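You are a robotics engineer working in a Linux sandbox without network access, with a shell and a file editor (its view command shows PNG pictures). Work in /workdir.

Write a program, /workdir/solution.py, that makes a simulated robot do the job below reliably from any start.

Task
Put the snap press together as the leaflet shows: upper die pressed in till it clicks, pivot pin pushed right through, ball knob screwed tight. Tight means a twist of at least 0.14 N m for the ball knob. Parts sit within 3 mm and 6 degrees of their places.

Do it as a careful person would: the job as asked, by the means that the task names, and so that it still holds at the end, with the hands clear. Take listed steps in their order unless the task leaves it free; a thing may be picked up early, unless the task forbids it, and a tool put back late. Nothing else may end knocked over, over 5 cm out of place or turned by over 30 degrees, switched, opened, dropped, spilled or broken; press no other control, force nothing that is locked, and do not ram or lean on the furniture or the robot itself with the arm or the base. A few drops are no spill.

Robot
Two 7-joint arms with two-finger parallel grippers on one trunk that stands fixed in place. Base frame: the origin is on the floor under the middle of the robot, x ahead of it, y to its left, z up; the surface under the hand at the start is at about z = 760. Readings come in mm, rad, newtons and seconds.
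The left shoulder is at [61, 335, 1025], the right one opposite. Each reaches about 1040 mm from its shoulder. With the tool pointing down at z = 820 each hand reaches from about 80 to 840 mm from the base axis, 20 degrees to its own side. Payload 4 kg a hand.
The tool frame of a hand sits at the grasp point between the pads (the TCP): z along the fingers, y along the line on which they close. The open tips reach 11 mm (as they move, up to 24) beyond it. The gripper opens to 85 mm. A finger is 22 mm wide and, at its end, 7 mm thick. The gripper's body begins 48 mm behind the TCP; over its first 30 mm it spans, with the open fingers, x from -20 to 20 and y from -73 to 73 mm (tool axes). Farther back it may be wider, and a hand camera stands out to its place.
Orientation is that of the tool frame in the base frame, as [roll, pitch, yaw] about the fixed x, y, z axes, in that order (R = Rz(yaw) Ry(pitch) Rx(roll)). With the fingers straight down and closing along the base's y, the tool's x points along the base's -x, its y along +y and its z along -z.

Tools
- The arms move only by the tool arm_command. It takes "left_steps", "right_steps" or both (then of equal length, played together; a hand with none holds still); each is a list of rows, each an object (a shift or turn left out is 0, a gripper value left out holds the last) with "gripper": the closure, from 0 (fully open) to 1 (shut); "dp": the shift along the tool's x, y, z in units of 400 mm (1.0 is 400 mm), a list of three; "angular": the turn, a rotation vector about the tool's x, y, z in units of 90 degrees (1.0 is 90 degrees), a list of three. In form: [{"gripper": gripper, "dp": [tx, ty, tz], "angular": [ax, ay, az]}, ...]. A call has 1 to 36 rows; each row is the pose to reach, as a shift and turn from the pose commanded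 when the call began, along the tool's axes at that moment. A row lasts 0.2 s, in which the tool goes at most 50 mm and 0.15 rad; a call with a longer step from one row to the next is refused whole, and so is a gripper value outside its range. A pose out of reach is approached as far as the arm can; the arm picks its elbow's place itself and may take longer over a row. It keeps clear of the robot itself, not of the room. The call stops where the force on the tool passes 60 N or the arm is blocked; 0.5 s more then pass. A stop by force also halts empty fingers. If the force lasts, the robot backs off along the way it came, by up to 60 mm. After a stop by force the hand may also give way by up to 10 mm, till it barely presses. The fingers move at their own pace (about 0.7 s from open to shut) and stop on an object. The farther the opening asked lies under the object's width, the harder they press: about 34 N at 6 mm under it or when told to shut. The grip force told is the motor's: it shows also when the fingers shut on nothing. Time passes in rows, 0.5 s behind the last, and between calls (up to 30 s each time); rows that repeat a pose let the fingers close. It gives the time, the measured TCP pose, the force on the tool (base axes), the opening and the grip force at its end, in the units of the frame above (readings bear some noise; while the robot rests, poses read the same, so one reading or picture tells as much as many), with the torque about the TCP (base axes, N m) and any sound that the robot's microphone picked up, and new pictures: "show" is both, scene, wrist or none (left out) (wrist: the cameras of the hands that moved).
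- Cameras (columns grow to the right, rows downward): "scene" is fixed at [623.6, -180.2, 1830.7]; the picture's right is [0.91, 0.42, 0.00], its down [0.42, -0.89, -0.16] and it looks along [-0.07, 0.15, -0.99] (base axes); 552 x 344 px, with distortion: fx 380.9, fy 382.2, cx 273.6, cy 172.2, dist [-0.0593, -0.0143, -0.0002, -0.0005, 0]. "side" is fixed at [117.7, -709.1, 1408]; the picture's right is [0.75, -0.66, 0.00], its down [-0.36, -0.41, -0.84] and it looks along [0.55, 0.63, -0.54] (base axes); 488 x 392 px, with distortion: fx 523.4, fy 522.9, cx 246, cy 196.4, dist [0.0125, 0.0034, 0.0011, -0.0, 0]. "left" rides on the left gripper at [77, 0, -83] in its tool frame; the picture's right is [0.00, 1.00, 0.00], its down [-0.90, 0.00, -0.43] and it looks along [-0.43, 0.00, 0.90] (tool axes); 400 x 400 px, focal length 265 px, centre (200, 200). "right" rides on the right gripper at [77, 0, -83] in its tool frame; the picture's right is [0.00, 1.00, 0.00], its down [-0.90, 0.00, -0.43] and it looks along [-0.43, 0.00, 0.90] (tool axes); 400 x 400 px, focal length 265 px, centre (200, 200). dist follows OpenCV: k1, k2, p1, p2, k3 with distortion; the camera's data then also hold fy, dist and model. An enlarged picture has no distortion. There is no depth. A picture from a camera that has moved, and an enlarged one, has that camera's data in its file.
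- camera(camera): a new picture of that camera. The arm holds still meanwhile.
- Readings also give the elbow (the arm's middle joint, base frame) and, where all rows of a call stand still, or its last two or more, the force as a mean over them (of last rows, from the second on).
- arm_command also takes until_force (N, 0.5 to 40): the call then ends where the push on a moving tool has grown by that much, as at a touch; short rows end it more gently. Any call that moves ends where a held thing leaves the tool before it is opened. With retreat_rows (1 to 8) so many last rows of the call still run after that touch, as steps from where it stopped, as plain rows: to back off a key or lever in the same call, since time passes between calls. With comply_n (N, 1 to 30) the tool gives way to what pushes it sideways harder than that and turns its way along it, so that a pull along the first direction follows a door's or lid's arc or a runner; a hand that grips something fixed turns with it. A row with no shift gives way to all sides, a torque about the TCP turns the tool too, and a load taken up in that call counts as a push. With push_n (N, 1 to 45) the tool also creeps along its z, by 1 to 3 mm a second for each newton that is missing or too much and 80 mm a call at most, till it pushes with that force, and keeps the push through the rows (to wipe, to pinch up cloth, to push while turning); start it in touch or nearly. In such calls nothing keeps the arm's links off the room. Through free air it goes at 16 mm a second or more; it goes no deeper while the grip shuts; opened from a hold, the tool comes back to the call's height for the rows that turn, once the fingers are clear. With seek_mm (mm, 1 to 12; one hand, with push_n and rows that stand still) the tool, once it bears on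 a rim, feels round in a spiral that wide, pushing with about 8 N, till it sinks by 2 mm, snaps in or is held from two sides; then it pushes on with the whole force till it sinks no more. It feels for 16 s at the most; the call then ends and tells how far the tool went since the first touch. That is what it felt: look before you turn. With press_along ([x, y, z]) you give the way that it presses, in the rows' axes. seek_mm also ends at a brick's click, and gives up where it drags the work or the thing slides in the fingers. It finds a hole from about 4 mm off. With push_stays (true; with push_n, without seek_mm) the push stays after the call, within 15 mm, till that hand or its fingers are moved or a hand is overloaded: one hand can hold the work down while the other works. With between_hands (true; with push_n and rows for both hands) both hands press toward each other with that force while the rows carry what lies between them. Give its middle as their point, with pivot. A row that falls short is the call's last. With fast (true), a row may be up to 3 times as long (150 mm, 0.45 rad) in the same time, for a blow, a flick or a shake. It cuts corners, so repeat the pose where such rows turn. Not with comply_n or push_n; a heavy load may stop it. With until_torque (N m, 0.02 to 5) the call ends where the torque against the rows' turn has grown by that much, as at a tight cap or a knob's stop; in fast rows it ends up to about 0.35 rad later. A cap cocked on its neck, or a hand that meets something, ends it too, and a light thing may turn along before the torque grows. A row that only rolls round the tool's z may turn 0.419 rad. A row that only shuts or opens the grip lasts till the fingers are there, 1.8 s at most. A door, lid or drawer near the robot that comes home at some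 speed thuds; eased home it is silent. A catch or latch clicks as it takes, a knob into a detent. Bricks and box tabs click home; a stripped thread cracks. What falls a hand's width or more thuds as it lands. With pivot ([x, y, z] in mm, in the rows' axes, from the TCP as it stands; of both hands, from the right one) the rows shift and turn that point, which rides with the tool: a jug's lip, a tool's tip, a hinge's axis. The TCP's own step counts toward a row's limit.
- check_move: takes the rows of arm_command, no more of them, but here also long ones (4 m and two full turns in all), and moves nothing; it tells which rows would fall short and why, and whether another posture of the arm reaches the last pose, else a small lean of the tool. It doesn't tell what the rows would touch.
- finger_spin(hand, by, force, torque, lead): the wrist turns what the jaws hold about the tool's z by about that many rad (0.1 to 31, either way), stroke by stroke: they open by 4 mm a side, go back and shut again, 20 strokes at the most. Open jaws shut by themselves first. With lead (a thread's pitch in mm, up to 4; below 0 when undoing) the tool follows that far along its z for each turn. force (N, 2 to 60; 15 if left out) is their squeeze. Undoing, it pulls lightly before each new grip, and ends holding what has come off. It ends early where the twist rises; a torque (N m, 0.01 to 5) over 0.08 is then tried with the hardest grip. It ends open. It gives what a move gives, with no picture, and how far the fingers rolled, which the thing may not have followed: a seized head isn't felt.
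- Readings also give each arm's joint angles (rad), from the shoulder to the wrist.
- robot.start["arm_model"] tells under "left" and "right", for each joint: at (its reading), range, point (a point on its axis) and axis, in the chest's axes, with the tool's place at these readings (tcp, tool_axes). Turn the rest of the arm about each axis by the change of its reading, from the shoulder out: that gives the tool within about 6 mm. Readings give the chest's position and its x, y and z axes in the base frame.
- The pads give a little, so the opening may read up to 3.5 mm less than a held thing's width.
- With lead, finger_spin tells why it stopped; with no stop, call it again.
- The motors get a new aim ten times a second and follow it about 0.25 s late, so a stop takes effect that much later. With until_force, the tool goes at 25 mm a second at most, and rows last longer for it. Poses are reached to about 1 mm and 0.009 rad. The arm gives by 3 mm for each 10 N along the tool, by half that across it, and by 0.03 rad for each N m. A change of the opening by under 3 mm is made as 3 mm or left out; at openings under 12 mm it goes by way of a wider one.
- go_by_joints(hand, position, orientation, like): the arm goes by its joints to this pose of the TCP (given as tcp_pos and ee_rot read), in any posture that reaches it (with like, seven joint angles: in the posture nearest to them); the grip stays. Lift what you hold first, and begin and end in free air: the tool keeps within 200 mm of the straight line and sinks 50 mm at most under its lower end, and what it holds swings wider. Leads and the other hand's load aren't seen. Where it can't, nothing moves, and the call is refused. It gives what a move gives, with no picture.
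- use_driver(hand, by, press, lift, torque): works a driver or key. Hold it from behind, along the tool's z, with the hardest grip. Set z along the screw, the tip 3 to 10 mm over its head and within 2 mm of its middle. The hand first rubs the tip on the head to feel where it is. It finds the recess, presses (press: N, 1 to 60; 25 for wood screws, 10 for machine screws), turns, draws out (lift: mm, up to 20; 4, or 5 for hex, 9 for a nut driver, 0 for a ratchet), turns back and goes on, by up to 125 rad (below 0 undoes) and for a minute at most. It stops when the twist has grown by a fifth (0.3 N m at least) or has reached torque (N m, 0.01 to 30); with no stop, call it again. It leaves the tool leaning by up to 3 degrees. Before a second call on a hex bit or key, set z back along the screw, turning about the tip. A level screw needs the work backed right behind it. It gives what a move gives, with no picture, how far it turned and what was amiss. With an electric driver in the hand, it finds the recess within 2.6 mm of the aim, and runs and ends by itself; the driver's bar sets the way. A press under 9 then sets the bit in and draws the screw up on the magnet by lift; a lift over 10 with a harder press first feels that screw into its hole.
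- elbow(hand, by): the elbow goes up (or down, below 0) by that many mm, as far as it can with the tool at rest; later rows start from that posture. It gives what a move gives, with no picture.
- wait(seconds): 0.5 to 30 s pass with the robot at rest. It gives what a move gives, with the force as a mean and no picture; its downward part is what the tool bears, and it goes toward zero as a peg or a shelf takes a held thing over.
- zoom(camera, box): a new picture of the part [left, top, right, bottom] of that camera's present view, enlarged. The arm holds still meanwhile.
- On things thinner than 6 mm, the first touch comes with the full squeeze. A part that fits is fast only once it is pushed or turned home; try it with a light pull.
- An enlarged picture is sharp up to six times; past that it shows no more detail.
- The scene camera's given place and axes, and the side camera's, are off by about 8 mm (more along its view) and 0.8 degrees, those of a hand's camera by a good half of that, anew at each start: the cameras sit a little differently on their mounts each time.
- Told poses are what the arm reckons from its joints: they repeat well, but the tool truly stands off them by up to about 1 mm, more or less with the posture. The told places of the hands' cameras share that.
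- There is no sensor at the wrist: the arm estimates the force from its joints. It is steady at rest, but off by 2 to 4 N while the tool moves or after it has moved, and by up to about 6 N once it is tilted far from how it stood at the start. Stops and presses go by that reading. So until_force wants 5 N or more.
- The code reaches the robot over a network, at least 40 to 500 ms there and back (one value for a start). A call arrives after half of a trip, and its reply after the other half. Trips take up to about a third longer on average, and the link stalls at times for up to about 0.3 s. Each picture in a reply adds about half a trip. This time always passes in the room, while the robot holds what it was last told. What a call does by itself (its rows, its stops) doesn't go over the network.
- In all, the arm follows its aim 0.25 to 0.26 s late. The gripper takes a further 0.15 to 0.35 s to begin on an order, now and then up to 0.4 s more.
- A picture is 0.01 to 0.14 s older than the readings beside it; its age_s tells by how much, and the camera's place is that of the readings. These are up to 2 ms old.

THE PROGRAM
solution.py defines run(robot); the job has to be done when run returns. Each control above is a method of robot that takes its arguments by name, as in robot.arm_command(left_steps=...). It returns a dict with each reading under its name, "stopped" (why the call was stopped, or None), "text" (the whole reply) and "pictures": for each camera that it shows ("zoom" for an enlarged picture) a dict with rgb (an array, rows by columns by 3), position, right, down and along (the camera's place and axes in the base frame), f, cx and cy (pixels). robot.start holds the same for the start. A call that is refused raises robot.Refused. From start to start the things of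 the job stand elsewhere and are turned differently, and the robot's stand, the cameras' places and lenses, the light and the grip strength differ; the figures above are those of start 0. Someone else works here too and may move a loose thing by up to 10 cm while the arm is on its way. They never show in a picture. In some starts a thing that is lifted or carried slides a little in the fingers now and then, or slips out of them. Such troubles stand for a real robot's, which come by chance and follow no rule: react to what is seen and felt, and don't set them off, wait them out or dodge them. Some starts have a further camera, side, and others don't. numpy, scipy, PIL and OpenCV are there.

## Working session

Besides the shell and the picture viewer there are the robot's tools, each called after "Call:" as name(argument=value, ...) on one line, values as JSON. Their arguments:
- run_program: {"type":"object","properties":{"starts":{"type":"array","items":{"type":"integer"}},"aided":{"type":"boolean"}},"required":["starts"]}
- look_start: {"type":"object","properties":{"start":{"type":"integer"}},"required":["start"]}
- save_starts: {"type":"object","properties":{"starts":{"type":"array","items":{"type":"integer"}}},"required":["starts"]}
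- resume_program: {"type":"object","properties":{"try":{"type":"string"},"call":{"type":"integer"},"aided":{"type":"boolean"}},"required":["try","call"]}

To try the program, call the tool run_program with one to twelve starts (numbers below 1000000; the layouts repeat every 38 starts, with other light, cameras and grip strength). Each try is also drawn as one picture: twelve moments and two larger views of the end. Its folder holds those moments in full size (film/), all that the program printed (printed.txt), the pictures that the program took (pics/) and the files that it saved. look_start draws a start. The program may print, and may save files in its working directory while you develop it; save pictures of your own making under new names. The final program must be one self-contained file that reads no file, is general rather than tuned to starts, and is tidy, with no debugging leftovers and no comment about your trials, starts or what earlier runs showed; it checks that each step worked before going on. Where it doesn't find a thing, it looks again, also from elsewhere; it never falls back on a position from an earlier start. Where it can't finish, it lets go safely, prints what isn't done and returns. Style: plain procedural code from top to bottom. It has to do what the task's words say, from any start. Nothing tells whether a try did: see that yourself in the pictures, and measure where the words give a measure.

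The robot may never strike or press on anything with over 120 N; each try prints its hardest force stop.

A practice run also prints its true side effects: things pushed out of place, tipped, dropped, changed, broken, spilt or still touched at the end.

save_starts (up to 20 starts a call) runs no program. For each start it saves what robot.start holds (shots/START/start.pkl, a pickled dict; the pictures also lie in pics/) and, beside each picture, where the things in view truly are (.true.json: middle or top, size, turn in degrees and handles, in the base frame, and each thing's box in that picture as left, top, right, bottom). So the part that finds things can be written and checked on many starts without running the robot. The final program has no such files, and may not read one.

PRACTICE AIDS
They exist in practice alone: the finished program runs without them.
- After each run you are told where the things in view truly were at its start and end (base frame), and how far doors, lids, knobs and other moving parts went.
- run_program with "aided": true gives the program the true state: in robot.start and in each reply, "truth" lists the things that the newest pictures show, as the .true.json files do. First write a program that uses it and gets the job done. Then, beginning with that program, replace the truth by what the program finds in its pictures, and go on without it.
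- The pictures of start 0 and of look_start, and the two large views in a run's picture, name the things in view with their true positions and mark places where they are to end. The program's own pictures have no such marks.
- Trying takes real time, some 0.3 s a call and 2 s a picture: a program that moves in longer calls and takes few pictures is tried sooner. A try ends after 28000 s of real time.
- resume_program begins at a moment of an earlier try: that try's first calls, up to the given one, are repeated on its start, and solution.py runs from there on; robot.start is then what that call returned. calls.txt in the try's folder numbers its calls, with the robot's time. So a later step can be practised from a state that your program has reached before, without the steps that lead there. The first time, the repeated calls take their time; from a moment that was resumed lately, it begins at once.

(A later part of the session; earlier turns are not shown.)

```bash
cd /workdir/dev; cat p3a_take.py p3b_see.py
```

```text
# ---------------------------------------------------------------- taking pictures

WORK_AREA = grid(np.arange(300, 851, 50), np.arange(-400, 401, 50), TABLE)


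def told_pose(picture):
    pose = shift(*picture["position"])
    pose[:3, :3] = Rotation.from_matrix(np.array([picture[key] for key in ("right", "down", "along")]).T).as_matrix()
    return pose


def whole_robot():
    centres, radii = zip(*(body_balls(hand, posture(hand), hand_balls(opening(hand))) for hand in HANDS))
    return np.c_[np.concatenate(centres, 1)[0], np.concatenate(radii)]


def enlarged(camera, box):
    picture = call("zoom", camera=camera, box=[float(edge) for edge in box])["pictures"]["zoom"]
    return {"camera": camera, "told": told_pose(picture), "f": picture["f"], "rgb": picture["rgb"],
            "centre": np.array([picture["cx"], picture["cy"]]), "robot": whole_robot(), "nudge": np.eye(4)}


def eye_of(view):
    return view["told"] @ eyes[view["camera"]] @ view["nudge"]


def pixels(view, points):
    local = placed(inv(eye_of(view)), points)
    return view["centre"] - 0.5 + view["f"] * local[..., :2] / np.maximum(local[..., 2:], 1)


def shoot(hand, points, margin):
    """A picture by the hand's camera that just takes in these points."""
    local = placed(inv(tool(hand) @ CAMERA @ eyes[hand]), points)
    spots = 200 + 265 * local[:, :2] / np.maximum(local[:, 2:], 1)
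    half = np.clip(np.ptp(spots, axis=0).max() / 2 + 265 * margin / max(local[:, 2].mean(), 1), 34, 200)
    middle = np.clip((spots.min(0) + spots.max(0)) / 2, half, 400 - half)
    return enlarged(hand, np.r_[middle - half, middle + half])


def ball_shade(eye, points, balls):
    """How far the line from the eye to each point stays off each ball."""
    rays, centres = points - eye, balls[:, :3] - eye
    lengths = norm(rays, axis=-1, keepdims=True)
    along = rays / lengths @ centres.T
    nearest = np.clip(along, 0, lengths)
    return np.sqrt(np.maximum((centres ** 2).sum(1) - 2 * nearest * along + nearest ** 2, 0)) - balls[:, 3]


def solid_shade(eye, points, piece, skip):
    """Whether a solid hides each point from the eye, not counting the last skip mm."""
    rays = unit(eye - points)
    room, closing = piece["reach"] - 0.15 - points @ piece["normals"].T, rays @ piece["normals"].T
    crossing = room / np.where(abs(closing) < 1e-9, 1e-9, closing)
    enter = np.where(closing <= -1e-9, crossing, skip).max(1)
    leave = np.where(closing > -1e-9, crossing, norm(eye - points, axis=1, keepdims=True)).min(1)
    return leave > enter


def hidden(eye, points, poses, skip, own=None):
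    """Whether any solid but their own hides each of the points from the eye."""
    pieces = [(pose, piece) for name, pose in poses.items() for piece in SHAPES[name]["solids"] if piece is not own]
    balls = np.array([np.r_[(pose @ piece["middle"])[:3], piece["radius"]] for pose, piece in pieces]).reshape(-1, 4)
    shaded = np.zeros(len(points), bool)
    for (pose, piece), near in zip(pieces, (ball_shade(eye, points, balls) < 0).T):
        near = near & ~shaded
        if near.any():
            shaded[near] = solid_shade(placed(inv(pose), [eye])[0], placed(inv(pose), points[near]), piece, skip)
    return shaded


def park(hand):
    """Take the hand out of the other's way and out of the scene camera's view."""
    eye = told_pose(link["pictures"]["scene"])[:3, 3]
    spots = np.array([shift(x, SIDE[hand] * y, z) @ turn("z", angle) @ DOWN
                      for x, y, z in ((340, 480, 1100), (220, 600, 1050), (330, 650, 1020)) for angle in range(0, 360, 60)])
    angles = best_postures(hand, spots[:, None], scene(), robot_balls(hand))[0]
    centres, radii = body_balls(hand, angles, tool_balls(hand))
    shade = [np.mean(ball_shade(eye, WORK_AREA, np.c_[balls, radii]).min(1) < 10) for balls in centres]
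    if norm(spots[:, :3, 3] - tool(hand)[:3, 3], axis=1).min() > 20:
        go_to_best(hand, spots, 30 * np.array(shade))
    arms[hand].setdefault("parked", posture(hand))


def overview(zoom=3):
    """The scene camera's picture of the work area, put together from enlarged ones."""
    whole = call("camera", camera="scene")["pictures"]["scene"]
    height, width = whole["rgb"].shape[:2]
    size = (width * zoom, height * zoom)
    view = {"camera": "scene", "told": told_pose(whole), "f": whole["f"] * zoom, "robot": whole_robot(),
            "centre": np.array([whole["cx"], whole["cy"]]) * zoom, "nudge": np.eye(4)}

    def lens(f, centre):
        return np.array([[f, 0, centre[0] - 0.5], [0, f, centre[1] - 0.5], [0, 0, 1]])

    wide = lens(whole["f"], (whole["cx"], whole["cy"]))
    wide[1, 1] = whole.get("fy", whole["f"])
    maps = cv2.initUndistortRectifyMap(wide, np.array(whole.get("dist", np.zeros(5))), None,
                                       lens(view["f"], view["centre"]), size, cv2.CV_32FC1)
    rgb = cv2.remap(whole["rgb"], *maps, cv2.INTER_CUBIC).astype(np.float32)
    tiles = np.floor(pixels(view, WORK_AREA) / (width, height)).astype(int)
    for column, row in itertools.product(range(zoom), repeat=2):
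        if (tiles == (column, row)).all(1).sum() > 2:
            part = enlarged("scene", np.array([column * width, row * height, (column + 1) * width, (row + 1) * height]) / zoom)
            warp = lens(view["f"], view["centre"]) @ (inv(view["told"]) @ part["told"])[:3, :3] @ inv(lens(part["f"], part["centre"]))
            sharp = cv2.warpPerspective(part["rgb"], warp, size, borderMode=cv2.BORDER_REPLICATE).astype(np.float32)
            inside = cv2.warpPerspective(np.ones((height, width), np.uint8), warp, size, flags=cv2.INTER_NEAREST) > 0
            rgb[inside] = sharp[inside] * np.median((rgb[inside] + 1) / (sharp[inside] + 1), axis=0)
    view["rgb"] = rgb.clip(0, 255).astype(np.uint8)
    return view


def go_and_look(hand, points, distances, slopes=(35, 50, 65, 80), unlike=(), prefer=None):
    """Bring the hand's camera where it sees these points, from another side than the views in unlike."""
    points = np.asarray(points, float)
    middle = points.mean(0)
    cameras = np.array([shift(*middle) @ turn("z", side) @ turn("y", 90 + slope) @ turn("z", roll - 90) @ shift(z=-distance)
                        for side in range(0, 360, 20) for slope in slopes for distance in distances
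                        for roll in (0, 90, 180, 270)])
    poses = cameras @ inv(CAMERA)
    poses = poses[all_postures(hand, poses)[3]]
    other = OTHER[hand]
    centres, radii = body_balls(other, posture(other), hand_balls(opening(other)))
    spots, index = np.unique((poses @ CAMERA)[:, :3, 3].round(1), axis=0, return_inverse=True)
    extra = np.zeros(len(spots))
    for k, eye in enumerate(spots):
        extra[k] = 6 * np.mean(hidden(eye, points, scene(), 25) | (ball_shade(eye, points, np.c_[centres[0], radii]).min(1) < 0))
        for view in unlike:
            apart = degrees_between(unit(middle - eye), unit(middle - eye_of(view)[:3, 3]))
            extra[k] += 4 * max(0, 1 - min(apart, 180 - apart) / 55)
        if prefer is not None:
            extra[k] += prefer(unit(middle - eye))
    return len(poses) > 0 and go_to_best(hand, poses, extra[index.ravel()])


# ---------------------------------------------------------------- finding things by colour

def laid(name, tilt, lift=0.0):
    """The thing tilted so, with its middle over the origin and its lowest point at lift."""
    points = placed(tilt, np.vstack([piece["points"] for piece in SHAPES[name]["solids"]]))
    low, high = points.min(0), points.max(0)
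    return shift(*-(low + high)[:2] / 2, TABLE + lift - low[2]) @ tilt


# For each thing: its colour, and the ways it can rest as (tilt, height, headings to try, how unusual that is).
LOOKS = {
    "leaflet": ("print", [(LEVEL, 0, 60, 0)]),
    "frame": ("green", [(LEVEL, 1.6, 48, 0)]),
    "knob": ("red", [(LEVEL, 26, 1, 0), (LEVEL, 0, 1, 0.05)]),
    "lower die": ("brass", [(LEVEL, 10.5, 1, 0), (LEVEL, 0, 1, 0.02), (DOWN, 0, 1, 0.1), (FLAT, 0, 12, 0.1)]),
    "lever": ("steel", [(LEVEL, 8.2, 90, 0), (LEVEL, 0, 90, 0), (turn("x", 90), 0, 90, 0), (turn("x", -90), 0, 90, 0)]),
    "ram": ("steel", [(turn("z", angle), 6, 1, 0) for angle in (0, 22.5, 45, 67.5)] + [(DOWN, 0, 1, 0.2), (turn("y", 84), 0, 36, 0.1)]),
    "spring": ("dark", [(LEVEL, 0, 1, 0), (FLAT, 0, 12, 0.1)]),
    "pin": ("grey", [(FLAT, 8.7, 36, 0), (turn("y", 82), 0, 36, 0.05), (DOWN, 0, 1, 0.3)]),
    "upper die": ("grey", [(LEVEL, 0, 1, 0), (FLAT, 0, 12, 0.1)]),
    "rest": ("beech", [(LEVEL, 0, 60, 0)]),
}
HOLDERS = ("rack", "cradle", "rest")


def ramp(value, low, high):
    return np.clip((value - low) / (high - low), 0, 1)


def colours(view):
    """How far each pixel has each colour, judged against the table's wood."""
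    if "colours" not in view:
        logs = np.log(cv2.GaussianBlur(view["rgb"].astype(np.float32), (0, 0), 0.8) + 4)
        tones = np.dstack([logs[..., 0] - logs[..., 1], logs[..., 1] - logs[..., 2], logs[..., 1]])
        sample, wood = tones[::4, ::4].reshape(-1, 3), np.array([0.22, 0.22, 4.9])
        for _ in range(4):
            like = norm((sample - wood) / (0.12, 0.14, 0.8), axis=1) < 1
            wood = np.median(sample[like], axis=0) if like.mean() > 0.03 else wood
        a, b, light = cv2.split(tones - wood.astype(np.float32))
        green = np.minimum(ramp(b - a, 0.1, 0.25), ramp(-a, 0.06, 0.14))
        steel = np.minimum(ramp(-a - b, 0.18, 0.34), 1 - green)
        dark = ramp(-light, 0.35, 0.8) * ramp(-a - b, -0.25, 0) * (1 - green)
        near_green = ramp(cv2.blur(green, (len(green) // 6,) * 2), 0, 0.02)
        view["colours"] = {
            "green": green, "steel": steel * ramp(light, -0.9, -0.45), "dark": dark,
            "grey": np.maximum(steel, dark), "red": ramp(a, 0.35, 0.6),
            "brass": ramp(b - a, 0.3, 0.55) * ramp(light, -1.3, -0.8) * ramp(a, -0.3, -0.22),
            "print": np.maximum(steel, green) * near_green, "beech": ramp(b - a, 0.03, 0.09) * ramp(light, -0.6, -0.35) * (1 - green),
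            "wood": ramp(light, -0.75, -0.45) * ramp(a + b, -0.34, -0.2) * ramp(-abs(a), -0.25, -0.15)}
    return view["colours"]


def draw(size, outlines):
    mask = np.zeros(size, np.uint8)
    for spots in outlines:
        cv2.fillConvexPoly(mask, cv2.convexHull((spots.clip(-9999, 9999) * 16).astype(np.int32)), 1, shift=4)
    return mask


def grown(mask, by):
    return cv2.distanceTransform(1 - mask, cv2.DIST_L2, 3) <= by


def plan_view(view, picture, middle, reach, z, step):
    """A picture laid out on the level plane at z: rows run along y, columns along x."""
    count = 2 * int(reach / step) + 1
    offsets = (np.arange(count) - count // 2) * step
    spots = pixels(view, np.dstack(np.broadcast_arrays(middle[0] + offsets, middle[1] + offsets[:, None], z)))
    return cv2.remap(picture.astype(np.float32), spots.astype(np.float32), None, cv2.INTER_LINEAR, borderValue=0.4)


def stencil(name, pose, eye, z, step, size):
    """Where the thing would show its colour from the eye, and a band all round it, on the plane at z."""
    def shadow(points):
        return ((eye + (points - eye) * ((z - eye[2]) / (points[:, 2:] - eye[2])))[:, :2]) / step + size // 2

    solids = [placed(pose, piece["points"]) for piece in SHAPES[name]["solids"]]
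    whole = draw((size, size), [shadow(points) for points in solids])
    core = whole
    if LOOKS[name][0] == "steel":
        core = draw((size, size), [shadow(points[points[:, 2] > points[:, 2].mean() + 0.1]) for points in solids])
    return core / core.sum(), (band := grown(whole, 9 / step) & ~grown(whole, 2 / step)) / band.sum()


def table_top(view):
    """Where a wide view shows the table, but for large things of paper or cloth on it."""
    light = cv2.GaussianBlur(np.log(view["rgb"][..., 1] + np.float32(4)), (0, 0), 1.5)
    even = (np.hypot(*np.gradient(light)) < 0.025) & (colours(view)["wood"] > 0.5)
    labels = cv2.connectedComponents(cv2.erode(even.astype(np.uint8), np.ones((3, 3))))[1]
    largest = 1 + np.bincount(labels.ravel(), np.exp(4 * light.ravel()), 2)[1:].argmax()
    pixel = (eye_of(view)[2, 3] - TABLE) / view["f"]
    large = grown((~grown((colours(view)["grey"] < 0.5).astype(np.uint8), 28 / pixel)).astype(np.uint8), 45 / pixel)
    return grown(draw(light.shape, [np.argwhere(labels == largest)[:, ::-1].reshape(-1, 2)]), 12 / pixel) & ~large


def covered(view, poses):
    """Where the view shows these things, given as (name, pose)."""
    return grown(draw(view["rgb"].shape[:2], [pixels(view, placed(pose, piece["points"])) for name, pose in poses
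                                              for piece in SHAPES[name]["solids"]]), 4)


def rivals(name, poses):
    """Those of the things, as (name, pose), in whose place this one can't show. A part may rest in a holder."""
    return [(other, pose) for other, pose in poses.items() if other != name and (name in HOLDERS or other not in HOLDERS)]


def candidates(name, view, middle, reach, free):
    """The likeliest (score, pose) for each way that the thing may rest within reach of middle."""
    colour, rests = LOOKS[name]
    own, against = colours(view)[colour] * free, colours(view)[colour] * np.where(free, 1, 0.4)
    eye = eye_of(view)[:3, 3] - (*middle[:2], 0)
    found = []
    for tilt, lift, headings, unusual in rests:
        rest = laid(name, tilt, lift)
        points = placed(rest, np.vstack([piece["points"] for piece in SHAPES[name]["solids"]]))
        z = np.quantile(points[:, 2], 1 if colour == "steel" else 0.5)
        radius = norm(points[:, :2], axis=1).max() + np.ptp(points[:, 2]) * norm(eye[:2]) / (eye[2] - points[:, 2].max()) + 12
        step = max(1, (reach + radius) / 300, np.ptp(points, axis=0).min() / 30)
        plans = [plan_view(view, picture, middle, reach + radius, z, step) for picture in (own, against)]
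        best = []
        for angle in np.arange(headings) * 360 / headings:
            pose = turn("z", angle) @ rest
            core, band = stencil(name, pose, eye, z, step, 2 * int(radius / step) + 1)
            scores = (cv2.matchTemplate(plans[0], core.astype(np.float32), cv2.TM_CCORR)
                      - cv2.matchTemplate(plans[1], band.astype(np.float32), cv2.TM_CCORR))
            _, score, _, spot = cv2.minMaxLoc(scores)
            best.append((score - unusual, shift(*(middle[:2] + (np.array(spot) - len(scores) // 2) * step)) @ pose))
        first = int(np.argmax([score for score, _ in best]))
        opposite = [best[(first + headings // 2 + k) % headings] for k in (-1, 0, 1)]
        found += [best[first], max(opposite, key=lambda entry: entry[0])][:headings]
    return sorted(found, key=lambda entry: -entry[0])


# ---------------------------------------------------------------- fitting shapes to edges

def twist(change):
    pose = spin(np.radians(change[3:]))
    pose[:3, 3] = change[:3]
    return pose


def outline(name, poses, view, spacing=5):
    """Points on those edges of the thing that this view should show, and the edges' directions there."""
< truncated lines 281-320 >
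...stype(np.float32) * 255), (0, 0), 0.8)
        dx, dy = (cv2.Sobel(tones, cv2.CV_32F, *order) for order in ((1, 0), (0, 1)))
        angle = np.arctan2(2 * (dx * dy).sum(2), (dx * dx - dy * dy).sum(2)) / 2
        size = np.sqrt((dx * dx + dy * dy).sum(2))
        grain = max(float(np.median(size)), 4.0)
        edges = cv2.Canny(*((size * f(angle)).astype(np.int16) for f in (np.cos, np.sin)), 2.2 * grain, 3.5 * grain, L2gradient=True) > 0
        gaps = np.zeros((2, 8, *size.shape), np.uint8)
        for (level, kept), k in itertools.product(enumerate((edges, edges & (size > 7 * grain))), range(8)):
            blank = ~(kept & (np.cos(2 * angle - k * np.pi / 4) > 0.68))
            gaps[level, k] = 5 * cv2.distanceTransform(blank.astype(np.uint8), cv2.DIST_L2, 3).clip(0, 50) + 0.5
        view["edges"] = tones, grain / 8, gaps
    return view["edges"]


def direction_of(normals):
    return np.round(np.arctan2(normals[:, 1], normals[:, 0]) * 8 / np.pi).astype(int) % 8


def edge_gaps(view, spots, normals):
    gaps = edge_maps(view)[2]
    spots = np.clip(spots + 0.5, 0, np.array(gaps.shape[:1:-1]) - 1).astype(int)
    return gaps[:, direction_of(normals), spots[..., 1], spots[..., 0]] / np.float32(5)


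def nearest_edges(view, spots, normals, reach):
    """How far along its normal the edge next to each spot lies, and how clear that edge is."""
    tones, grain, _ = edge_maps(view)
    steps = np.arange(-reach - 1, reach + 1.01, 0.5)
    rays = spots[:, None] + steps[:, None] * normals[:, None]
    profile = sum(cv2.remap(tones, (rays + side * normals[:, None, ::-1] * (1, -1)).astype(np.float32), None,
                            cv2.INTER_CUBIC, borderMode=cv2.BORDER_REPLICATE) for side in (-1.5, 0, 1.5)) / 3
    slope = norm(profile[:, 2:] - profile[:, :-2], axis=2)
    before, at, after = slope[:, :-2], slope[:, 1:-1], slope[:, 2:]
    peaks = at * (at >= before) * (at >= after)
    best = np.arange(len(spots)), (peaks * np.exp(-(steps[2:-2] / reach) ** 2)).argmax(1)
    fine = (before - after)[best] / (2 * (before - 2 * at + after)[best] - 1e-9)
    return steps[2:-2][best[1]] + 0.5 * fine.clip(-1, 1), ramp(peaks[best], 1.2 * grain, 4 * grain)


def support(name, poses, view):
    """The share of the thing's outline that the view bears out, and the length of that outline in mm."""
    points, ways = outline(name, poses, view)
    if len(points) < 8:
        return 0.0, 0.0
    spots, normals, sizes = across(view, points, ways)
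    return float(np.mean(edge_gaps(view, spots, normals)[0] < 1 + 0.4 / sizes)), 5 * sizes.sum()


def borne_out(name, poses, views):
    """The share of the thing's outline that the views bear out together, and the length of that outline."""
    shares, lengths = np.array([support(name, poses, view) for view in views]).T
    return shares @ lengths / (lengths.sum() + 5), lengths.sum()


def snap(name, poses, views, axes, spread):
    """The pose, within about the spread along and about the axes, whose outline best meets the edges."""
    seen = []
    for view in views:
        points, ways = outline(name, poses, view, 8)
        if len(points):
            spots, normals, sizes = across(view, points, ways)
            rates = [pixels(view, placed(axes @ twist(change) @ inv(axes), points)) - spots for change in np.eye(6)]
            seen.append((view, spots, normals, sizes, np.reshape(rates, (6, -1))))
    if not seen:
        return poses[name]
    tries = np.r_[np.zeros((1, 6)), chance.normal(0, 1, (1500, 6))]
    for blur, scatter in ((2.0, 0.45), (1.4, 0.25), (1.0, 0.12), (0.7, 0.06), (0.5, 0)):
        meets = [np.exp(-0.5 * (edge_gaps(view, spots + (tries * spread @ rates).reshape(len(tries), -1, 2), normals)
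                                / np.maximum(blur / sizes, 1)) ** 2).mean(0) for view, spots, normals, sizes, rates in seen]
        best = tries[np.argsort(0.004 * (tries ** 2).sum(1) - np.hstack(meets).mean(1))[:30]]
        tries = np.r_[best, np.repeat(best, 20, 0) + chance.normal(0, scatter, (600, 6))]
    return axes @ twist(best[0] * spread) @ inv(axes) @ poses[name]


def fit(views, poses, free, reaches=(2.5, 1.5, 0.8, 0.6), calibrate=False):
    """Refine the poses of the free things (name -> axes, spread, expected pose), and the views' cameras."""
    poses = dict(poses)
    cameras = [views[0]["camera"]] if calibrate else []
    spreads = np.concatenate([spread for _, spread, _ in free.values()] + [NUDGE] * len(views) + [MOUNTING] * calibrate)

    def amount(pose):
        return np.r_[pose[:3, 3], np.degrees(rotation_of(pose))]

    def rates(axes, points, normals):
        local = normals @ axes[:3, :3]
        return np.c_[local, np.radians(np.cross(placed(inv(axes), points), local))]

    for reach in reaches:
        rows, errors, weights = [np.zeros((0, len(spreads)))], [[]], [[]]
        for (k, (name, (axes, _, _))), (v, view) in itertools.product(enumerate(free.items()), enumerate(views)):
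            points, ways = outline(name, poses, view)
            if len(points) > 3:
                spots, normals, sizes = across(view, points, ways)
                offsets, clear = nearest_edges(view, spots, normals, max(2, round(reach / np.median(sizes))))
                eye = eye_of(view)
                normals = np.c_[normals, -(normals * (spots + 0.5 - view["centre"])).sum(1) / view["f"]] @ eye[:3, :3].T
                row = np.zeros((len(points), len(spreads) // 6, 6))
                row[:, k] = rates(axes, points, normals)
                row[:, len(free) + v] = -rates(eye, points, normals)
                if calibrate:
                    row[:, -1] = row[:, len(free) + v]
                rows.append(row.reshape(len(points), -1))
                errors.append(offsets * sizes)
                weights.append(clear / (0.3 + sizes) ** 2)
        rows, errors, weights = np.vstack(rows), np.concatenate(errors), np.concatenate(weights)
        present = np.concatenate([amount(inv(axes) @ poses[name] @ inv(expected) @ axes) for name, (axes, _, expected) in free.items()]
                                 + [amount(view["nudge"]) for view in views] + [amount(eyes[camera]) for camera in cameras])
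        change = np.zeros(len(spreads))
        for _ in range(8):
            weighted = rows.T * (weights / (1 + ((errors - rows @ change) / (0.3 * reach)) ** 2))
            change = np.linalg.solve(weighted @ rows + np.diag(spreads ** -2.0), weighted @ errors - present / spreads ** 2)
        moves = iter([twist(part) for part in change.reshape(-1, 6)])
        for name, (axes, _, _) in free.items():
            poses[name] = axes @ next(moves) @ inv(axes) @ poses[name]
        for view in views:
            view["nudge"] = view["nudge"] @ next(moves)
        for camera in cameras:
            eyes[camera] = eyes[camera] @ next(moves)
    return poses


NUDGE = np.array([0.6, 0.6, 0.6, 0.1, 0.1, 0.1])
MOUNTING = np.array([5, 5, 7, 0.5, 0.5, 0.5])
STANDING = np.array([6, 6, 0.5, 0.1, 0.1, 6])
LYING = np.array([4, 4, 4, 4, 4, 8])
FALLEN = np.array([3, 3, 3, 12, 12, 12])
ASKEW = np.array([4, 4, 5, 0.7, 0.7, 0.5])


def refined(name, pose, views, known, spread):
    """The thing's pose from a rough one."""
    axes = shift(*middle_of(name, pose)) @ turn("z", heading(pose))
    squares = placed(inv(axes), corners(name, pose)) ** 2
    radii = np.sqrt((squares.sum(1, keepdims=True) - squares).max(0))
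    spread = np.r_[spread[:3], np.minimum(spread[3:], np.degrees(6 / radii))]
    poses = {**known, name: pose}
    for part in (1, 0.6, 0.3):
        poses[name] = snap(name, poses, views, axes, spread * part)
    return fit(views, poses, {name: (axes, spread, pose)})[name]


def recognise(name, views, middle, reach, known, guesses=()):
    """The pose of a thing that rests in a plain way within reach of middle, and how well the views bear it out."""
    best, most = (None, 0), 0
    found = candidates(name, views[-1], middle, reach, ~covered(views[-1], rivals(name, known)))
    likely = [(score, rough) for score, rough in found[:5] if score > max(0.15, found[0][0] - 0.3)]
    for score, rough in likely + [(max(found[0][0] - 0.1, 0), guess) for guess in guesses]:
        spread = STANDING if rough[2, 2] > 0.999 and name != "lever" else LYING
        copies = [dict(view) for view in views]
        pose = refined(name, rough, copies, known, spread)
        share, length = borne_out(name, {**known, name: pose}, copies)
        merit = (share - 0.4) * length * (score + 0.5)
        if merit > most:
            best, most = (pose, share), merit
    return best


def scan(name, views, poses, offsets, count):
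    """Of all these poses, each moved by all the offsets, a few unlike ones whose outlines best meet the views' edges."""
    middle, layouts, found = middle_of(name, poses[0]), [], []
    for view in views:
        pixel = norm(middle - eye_of(view)[:3, 3]) / view["f"]
        step = max(1, int(1.6 / pixel))
        near = np.exp(-0.5 * (edge_maps(view)[2][..., ::step, ::step] * np.float32(pixel / 5 / 2)) ** 2).mean(0)
        near = np.pad([layer - 0.6 * cv2.GaussianBlur(layer, (0, 0), 8 / pixel / step) for layer in near], ((0, 0), (201, 201), (201, 201)))
        moves = np.round((pixels(view, middle + offsets) - pixels(view, middle[None])) / step).clip(-200, 200).astype(int)
        moves, index = np.unique(moves @ (1, near.shape[2]), return_inverse=True)
        layouts.append(({**view, "robot": view["robot"][view["robot"][:, 3] > 20]}, pixel, step, near, moves, index))
    for pose in poses:
        scores = np.where(lowest(name, pose) + offsets[:, 2] > TABLE - 3, 0.0, -9.0)
        for view, pixel, step, near, moves, index in layouts:
            points, ways = outline(name, {name: pose}, view, 3 / pixel)
            if len(points) > 8:
                spots, normals, _ = across(view, points, ways)
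                columns, rows = (np.round(spots / step).astype(int) + 201).T
                scores += near.take(np.ravel_multi_index((direction_of(normals), rows, columns), near.shape)[:, None] + moves).mean(0)[index]
        found.append((scores.max(), shift(*offsets[scores.argmax()]) @ pose))
    picks, ends = [], corners(name, LEVEL) * (1 if name == "lever" else UP)
    for _, pose in sorted(found, key=lambda entry: -entry[0]):
        if len(picks) < count and all(abs(placed(pose - other, ends)).max() > 6 for other in picks):
            picks.append(pose)
    return picks


def attitudes(name):
    """Turns that between them cover every way in which the part may lie."""
    count = int(np.clip(np.ptp(corners(name, LEVEL), axis=0).max() ** 2 / 22, 80, 600))
    rolls = {"lever": [turn("z", angle) @ FLAT for angle in (0, 90, 180, 270)], "ram": [LEVEL, turn("z", 45)]}.get(name, [LEVEL])
    tilts = np.degrees(np.arccos(np.linspace(1, 0 if name == "spring" else -1, count)))
    return [turn("z", 137.5 * k) @ turn("y", tilt) @ roll for k, tilt in enumerate(tilts) for roll in rolls]


def tint(name, pose, view):
    """How much more of the part's colour shows inside its outline than round about."""
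    whole = draw(view["rgb"].shape[:2], [pixels(view, placed(pose, piece["points"])) for piece in SHAPES[name]["solids"]])
    band = grown(whole, 5 * view["f"] / norm(pose[:3, 3] - eye_of(view)[:3, 3])) & (whole == 0)
    colour = colours(view)[LOOKS[name][0]]
    return (colour * whole).sum() / (whole.sum() + 1) - 0.5 * (colour * band).sum() / (band.sum() + 1)


def recognise_fallen(name, views, middle, reach, known, guesses=()):
    """The pose of a part that may lie or lean in any way within reach of middle, and how well the views bear it out."""
    centre, size = np.r_[middle[:2], max(TABLE + 25, middle[2] - 30)], np.ptp(corners(name, LEVEL), axis=0)
    steps = np.arange(-reach, reach + 1, 2.0)
    offsets = grid(steps, steps, np.arange(-20, 50, 2.0))
    gaps = room_gap((centre + offsets)[:, None], np.zeros(1), known)
    offsets = offsets[(gaps < max(size) / 2 + 4) & (gaps > -2)]
    poses = [shift(*centre) @ attitude @ shift(*-middle_of(name, LEVEL)) for attitude in attitudes(name)]
    best, most = (None, 0), 0
    for rough in scan(name, views, poses, offsets, 10) + list(guesses):
        copies = [dict(view) for view in views]
        pose = refined(name, refined(name, rough, copies, known, FALLEN), copies, known, FALLEN / 2)
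        share, length = borne_out(name, {**known, name: pose}, copies)
        colour = np.mean([tint(name, pose, view) for view in views])
        merit = (share - 0.4) * length ** 0.5 * (colour + 0.3)
        if merit > most and colour > 0.1 and lowest(name, pose) > TABLE - 4:
            best, most = (pose, share), merit
    return best


def add_cradle():
    """Add the cradle, which is told by the pin that lies level in it."""
    if "pin" in things and abs(things["pin"][2, 3] - TABLE - 17.7) < 4 and abs(things["pin"][2, 2]) < 0.1:
        cradle = shift(*things["pin"][:2, 3], TABLE) @ turn("z", heading(things["pin"] @ FLAT)) @ shift(x=21)
        if norm((cradle - things.get("cradle", cradle))[:3, 3]) < 40:
            things["cradle"] = cradle


def add_rack(view):
    """Add or move the rack, which is told by the parts that stand in it."""
    racks = [shift(*things[name][:2, 3], TABLE) @ turn("z", angle) @ shift(x=45)
             for name, height in (("ram", 6), ("knob", 26)) if name in things and abs(things[name][2, 3] - TABLE - height) < 3
             for angle in range(0, 360, 6)]

    def shown(rack):
        return support("rack", {**things, "rack": rack}, view)[0]

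    def merit(rack):
        holes = placed(rack, grid((-45, 0, 45), 0, 0))[:, :2]
        parts = [things[name][:2, 3] for name in ("ram", "knob", "lower die") if name in things]
        return ramp(cdist(holes, parts).min(1), 15, 0).sum() + shown(rack)

    if racks and ("rack" not in things or shown(things["rack"]) < 0.4):
        rack = refined("rack", max(racks, key=merit), [dict(view)], things, STANDING / 2)
        if "rack" not in things or shown(rack) > 0.55:
            things["rack"] = rack


def calibrate(views):
    """Correct a camera's mounting from its views of the frame; gives the frame's pose."""
    return fit(views, things, {"frame": (things["frame"], STANDING * (5, 5, 0.3, 0.3, 0.3, 1), things["frame"])},
               (1.5, 1, 1, 0.8, 0.6), calibrate=True)["frame"]


def align(view, poses, rough, spread):
    """Nudge the view's camera so that the frame, which shows at about the rough pose, shows in its place."""
    seen = refined("frame", rough, [view], poses if rough is poses["frame"] else {}, spread)
    view["nudge"] = view["nudge"] @ inv(eye_of(view)) @ poses["frame"] @ inv(seen) @ eye_of(view)
    return support("frame", poses, view)[0] > 0.55


def sight_frame(view):
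    """Find the frame in a view whose camera may be far off, and align the view with it; gives whether that worked."""
    pose, share = recognise("frame", [view], middle_of("frame", things["frame"]), 45, {})
    return share > 0 and align(view, things, pose, ASKEW)
```

```bash
cd /workdir/dev; cat p3c_find.py
```

```text
# ---------------------------------------------------------------- finding and measuring the parts

# How far a pose may be off, in mm along and degrees about its axes.
FIRM = np.array([1.5, 1.5, 0.3, 0.1, 0.1, 0.4])
GRIPPED = np.array([3, 0.8, 3, 2, 7, 2])
CLAMPED = np.array([3, 0.5, 3, 0.1, 7, 0.1])
PERCHED = np.array([0.4, 2, 2, 0.1, 0.1, 0.1])
SEATED = np.array([1.5, 1.5, 2.5, 1.5, 1.5, 1.5])
FORKED = np.array([1.5, 1.2, 0.6, 0.5, 0.5, 1.2])
PINNED = np.array([0.4, 1.2, 0.2, 0.5, 0.06, 1.2])
CLOSE_UP = {"distances": (190, 260), "slopes": (12, 25, 40, 60)}


def spot(name, view, ruled_out=()):
    """The thing's likeliest pose in a wide view, and how well the view bears it out."""
    if "top" not in view:
        view["top"] = table_top(view)
    known = {other: pose for other, pose in scene([name]).items() if name != "frame" or other not in fitted}
    free = ~covered(view, rivals(name, known) + [(name, pose) for pose in ruled_out]) & (view["top"] | (name == "leaflet"))
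    middle, tall = np.array([650, -60]), name in ("leaflet", "frame")
    for reach in (520, 200)[:1 + tall]:
        middle = middle_of(name, candidates(name, view, middle, reach, free)[0][1])
    return recognise(name, [view], middle, 40 if tall else 15, known)


def survey(view, names):
    """Place those of these things that the scene camera's view doesn't show where they were."""
    for name in names:
        before = support(name, scene(), view)[0] if name in things else 0
        if before < 0.6:
            pose, share = spot(name, view)
            if share > max(before, 0.55 * (name in SEATS)):
                things[name] = pose


def novelties(view):
    """Points on the table where the scene camera shows something new that no known thing explains, the plainest first."""
    first, eye = link["first view"], eye_of(view)
    ratio = cv2.GaussianBlur(np.log((view["rgb"] + np.float32(12)) / (first["rgb"] + np.float32(12))), (0, 0), 1.2)
    broad = cv2.medianBlur((cv2.resize(ratio, None, fx=0.25, fy=0.25) * 100 + 128).clip(0, 255).astype(np.uint8), 21)
    ratio -= (cv2.resize(broad, ratio.shape[1::-1]) - np.float32(128)) / 100
    new = ramp(norm(ratio, axis=2), 0.2, 0.5) * ramp(sum(colours(view)[colour] for colour in ("grey", "red", "brass")), 0, 0.5)
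    new *= ~covered(view, [(name, pose) for name, pose in scene().items() if name in SEATS])
    _, labels, _, middles = cv2.connectedComponentsWithStats((cv2.GaussianBlur(new, (0, 0), 4) > 0.2).astype(np.uint8))
    rays = np.c_[(middles[1:] + 0.5 - view["centre"]) / view["f"], np.ones(len(middles) - 1)] @ eye[:3, :3].T
    points = eye[:3, 3] + rays * (TABLE + 15 - eye[2, 3]) / rays[:, 2:]
    sizes = np.bincount(labels.ravel(), new.ravel())[1:] * ((eye[2, 3] - TABLE) / view["f"]) ** 2
    sizes *= ball_shade(eye[:3, 3], points, np.r_[view["robot"], first["robot"]]).min(1) > 25
    sizes *= cdist(points, WORK_AREA).min(1) < 200
    return [points[k] for k in np.argsort(-sizes)[:3] if sizes[k] > 50]


def loose_parts():
    return [name for name in LOOKS if name in SEATS and name not in fitted and name not in [part[0] for part in held.values()]]


def look(points, margin, views=(), distances=(220, 290), slopes=(40, 55, 70, 85), hands=HANDS):
    """A view of the points from another side than the given views, by a hand that can get there, or None."""
    for hand in sorted(hands, key=lambda hand: (hand in held, norm(arms[hand]["shoulder"] - points.mean(0)))):
        if len(hands) > 1:
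            park(OTHER[hand])
        if go_and_look(hand, points, distances, slopes, views):
            return shoot(hand, points, margin)
    return None


def sweep():
    """Views of the whole work area by the hands' cameras."""
    for y, x in itertools.product((0, -300, 300), (440, 720)):
        if view := look(grid((x - 20, x + 20), (y - 20, y + 20), TABLE), 190, (), (430, 500), (62, 75, 88)):
            yield view


def clear_overview():
    for hand in HANDS:
        park(hand)
    return overview()


def find_frame(whole):
    """Place the frame by the scene camera's view or, failing that, by the hands' cameras."""
    for view in itertools.chain([whole], sweep()):
        pose, share = spot("frame", view)
        if share > 0.45:
            things["frame"] = pose
            return
    raise Setback("the frame was not found")


def calibrate_hand(hand):
    """Correct the told place of the hand's camera by views of the frame from afar and from near."""
    tried, sights = [], []
    for _ in range(6):
        if len(sights) < 3 and (view := look(corners("frame", things["frame"])[::5], 5, tried, (300, 380), (35, 50, 65, 80), [hand])):
            tried.append(view)
            sights += [view] * sight_frame(view)
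    if not sights:
        raise Setback(f"the {hand} camera doesn't see the frame")
    things["frame"] = calibrate(sights)
    for _ in range(2):
        head = placed(things["frame"], grid((-20, 60), (-20, 20), (115, 165)))
        view = look(head, 50, sights[3:], (150, 190), (20, 35, 50, 65), [hand])
        if view and align(view, things, things["frame"], ASKEW / 2):
            sights.append(view)
    things["frame"] = calibrate(sights)
    park(hand)


def survey_all(view, but=None):
    """Place all that stands on the table, large things first."""
    names = [name for name in ("leaflet", *["frame"] * ("frame" not in things), *loose_parts()) if name != but]
    survey(view, names)
    add_cradle()
    add_rack(view)
    survey(view, [name for name in names if name == "knob"] + ["rest"])


def get_bearings():
    """Find the frame and all round it, and use the frame to correct the cameras' told places."""
    whole = clear_overview()
    things.clear()
    survey_all(whole)
    if "frame" not in things or support("frame", things, whole)[0] < 0.45:
        find_frame(whole)
    for hand in HANDS:
        calibrate_hand(hand)
    if sight_frame(whole):
        eyes["scene"], whole["nudge"] = eyes["scene"] @ whole["nudge"], LEVEL
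    for name in set(things) - {"frame"}:
        del things[name]
    survey_all(whole)
    link["first view"] = {key: whole[key] for key in ("rgb", "robot")}
    for name in loose_parts():
        if name not in things:
            any(examine(name, guess) for guess in leads(name))
    link["places"] = np.array([middle_of(name, things[name])[:2] for name in things if name != "leaflet"])


def update_neighbours(name, views):
    """Correct what stands round the part by these views of it."""
    balls = part_balls(name, raised(things[name], 100))
    for other in [other for other in things if other not in (name, "frame", "lever")]:
        if room_gap(balls[:, :3], balls[:, 3], {other: raised(things[other], 100)}, 70) < 70:
            known = scene([other])
            if other in SEATS:
                seen, share = recognise(other, views, middle_of(other, things[other]), 20, known, [things[other]])
            else:
                seen = refined(other, things[other], views, known, STANDING / 2)
                share = borne_out(other, {**known, other: seen}, views)[0]
            if share > 0.7:
                things[other] = seen
    add_cradle()


def examine(name, guess):
    """Look for the part round a guessed pose from two sides, or three if it lies in an odd way; gives whether it is there."""
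    views, pose, share = [], guess, 0
    things[name] = guess
    for finder, enough in ((recognise, 1), (recognise, 0.8), (recognise_fallen, 0.75)):
        close = share > 0.6 and finder is recognise
        views += filter(None, [look(corners(name, pose if close else guess), 45 if close else 70, views)])
        if views:
            pose, share = finder(name, views, middle_of(name, guess), 40, scene([name]), [pose if share else guess])
        if share > 0.55:
            things[name] = pose
            add_rack(views[-1])
        may_have_rolled = name == "knob" and finder is recognise and share > 0 and pose[2, 3] < TABLE + 13
        if share > max(enough, 0.92 * may_have_rolled):
            update_neighbours(name, views)
            return True
    del things[name]
    return False


def leads(name):
    """Poses round which the part may be: where it was last seen, then what the scene camera shows, then the hands' cameras."""
    if name in things:
        yield things[name]
    whole, ruled_out = clear_overview(), []
    survey_all(whole, but=name)
    for point in novelties(whole):
        pose, share = recognise(name, [whole], point, 60 if name == "lever" else 15, scene())
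        yield pose if share > 0.7 else shift(*point[:2]) @ laid(name, LEVEL)
    for view in itertools.chain([whole] * 2, sweep()):
        pose, share = spot(name, view, ruled_out)
        if share:
            ruled_out.append(pose)
            yield pose


def locate(name):
    if not any(examine(name, guess) for guess in leads(name)):
        raise Setback(f"the {name} was not found")


def measure(name, expected, axes, spread, views):
    """The pose of a part near the press, found together with the frame's, or None if it isn't about there."""
    poses = {**scene(), name: expected}
    free = {"frame": (things["frame"], FIRM, things["frame"])}
    if name == "knob" and "lever" in fitted:
        seat = things["frame"] @ SEATS["lever"]
        free["lever"] = seat, PINNED, seat
    for base, (origin, play, _) in free.items():
        poses[base] = snap(base, poses, views, origin, 1.3 * play)
    for view in views:
        share, length = support("frame", poses, view)
        if share < 0.65 and length > 80:
            align(view, poses, poses["frame"], ASKEW * (0.5, 0.5, 0.4, 0.3, 0.3, 0.4))
    poses = fit(views, poses, free, (1.5, 1))
    share, length = borne_out("frame", poses, views)
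    if share < 0.42 and length > 200:
        raise Setback("the frame isn't where it was")
    best, most = None, 0.525
    for wider in (np.ones(6), np.repeat((0.4, 2.5), 3), np.full(6, 2.5)):
        if most < 0.9:
            poses[name] = best[name] if best and wider[0] < 1 else expected
            for part in (1, 0.6, 0.3):
                poses[name] = snap(name, poses, views, axes, spread * wider * part)
            poses = fit(views, poses, {**free, name: (axes, spread * wider.max(), expected)}, (1.5, 1, 0.7, 0.5))
            if (share := borne_out(name, poses, views)[0]) > most:
                best, most = dict(poses), share + 0.05
    if best:
        things["frame"] = best["frame"]
        if "lever" in free:
            fitted["lever"] = inv(best["frame"]) @ best["lever"]
    return best and best[name]


def measure_held(hand, views, loose=False):
    """Correct the held part's pose in the hand by these views; gives whether they show it."""
    name, carried, width = held[hand]
    spread = PERCHED if loose else CLAMPED if name == "ram" else GRIPPED
    pose = measure(name, tool(hand) @ carried, tool(hand) @ shift(z=tip(width) - 7), spread, views)
    if pose is not None:
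        held[hand] = name, inv(tool(hand)) @ pose, width
    return pose is not None


def as_told(view, pose):
    """A pose found with this view, as the arm that took the view reckons it."""
    return view["told"] @ eyes[view["camera"]] @ inv(eye_of(view)) @ pose


def last_look(hand, name):
    """The part's pose as this hand reckons it, seen just before the hand goes for it."""
    view = shoot(hand, corners(name, scene()[name]), 20)
    pose = refined(name, scene()[name], [view], scene([name]), FIRM * (1, 1, 1.5, 1, 1, 2))
    if support(name, {**scene(), name: pose}, view)[0] < 0.4:
        raise Setback(f"the {name} is no longer where it was")
    return as_told(view, pose)
```

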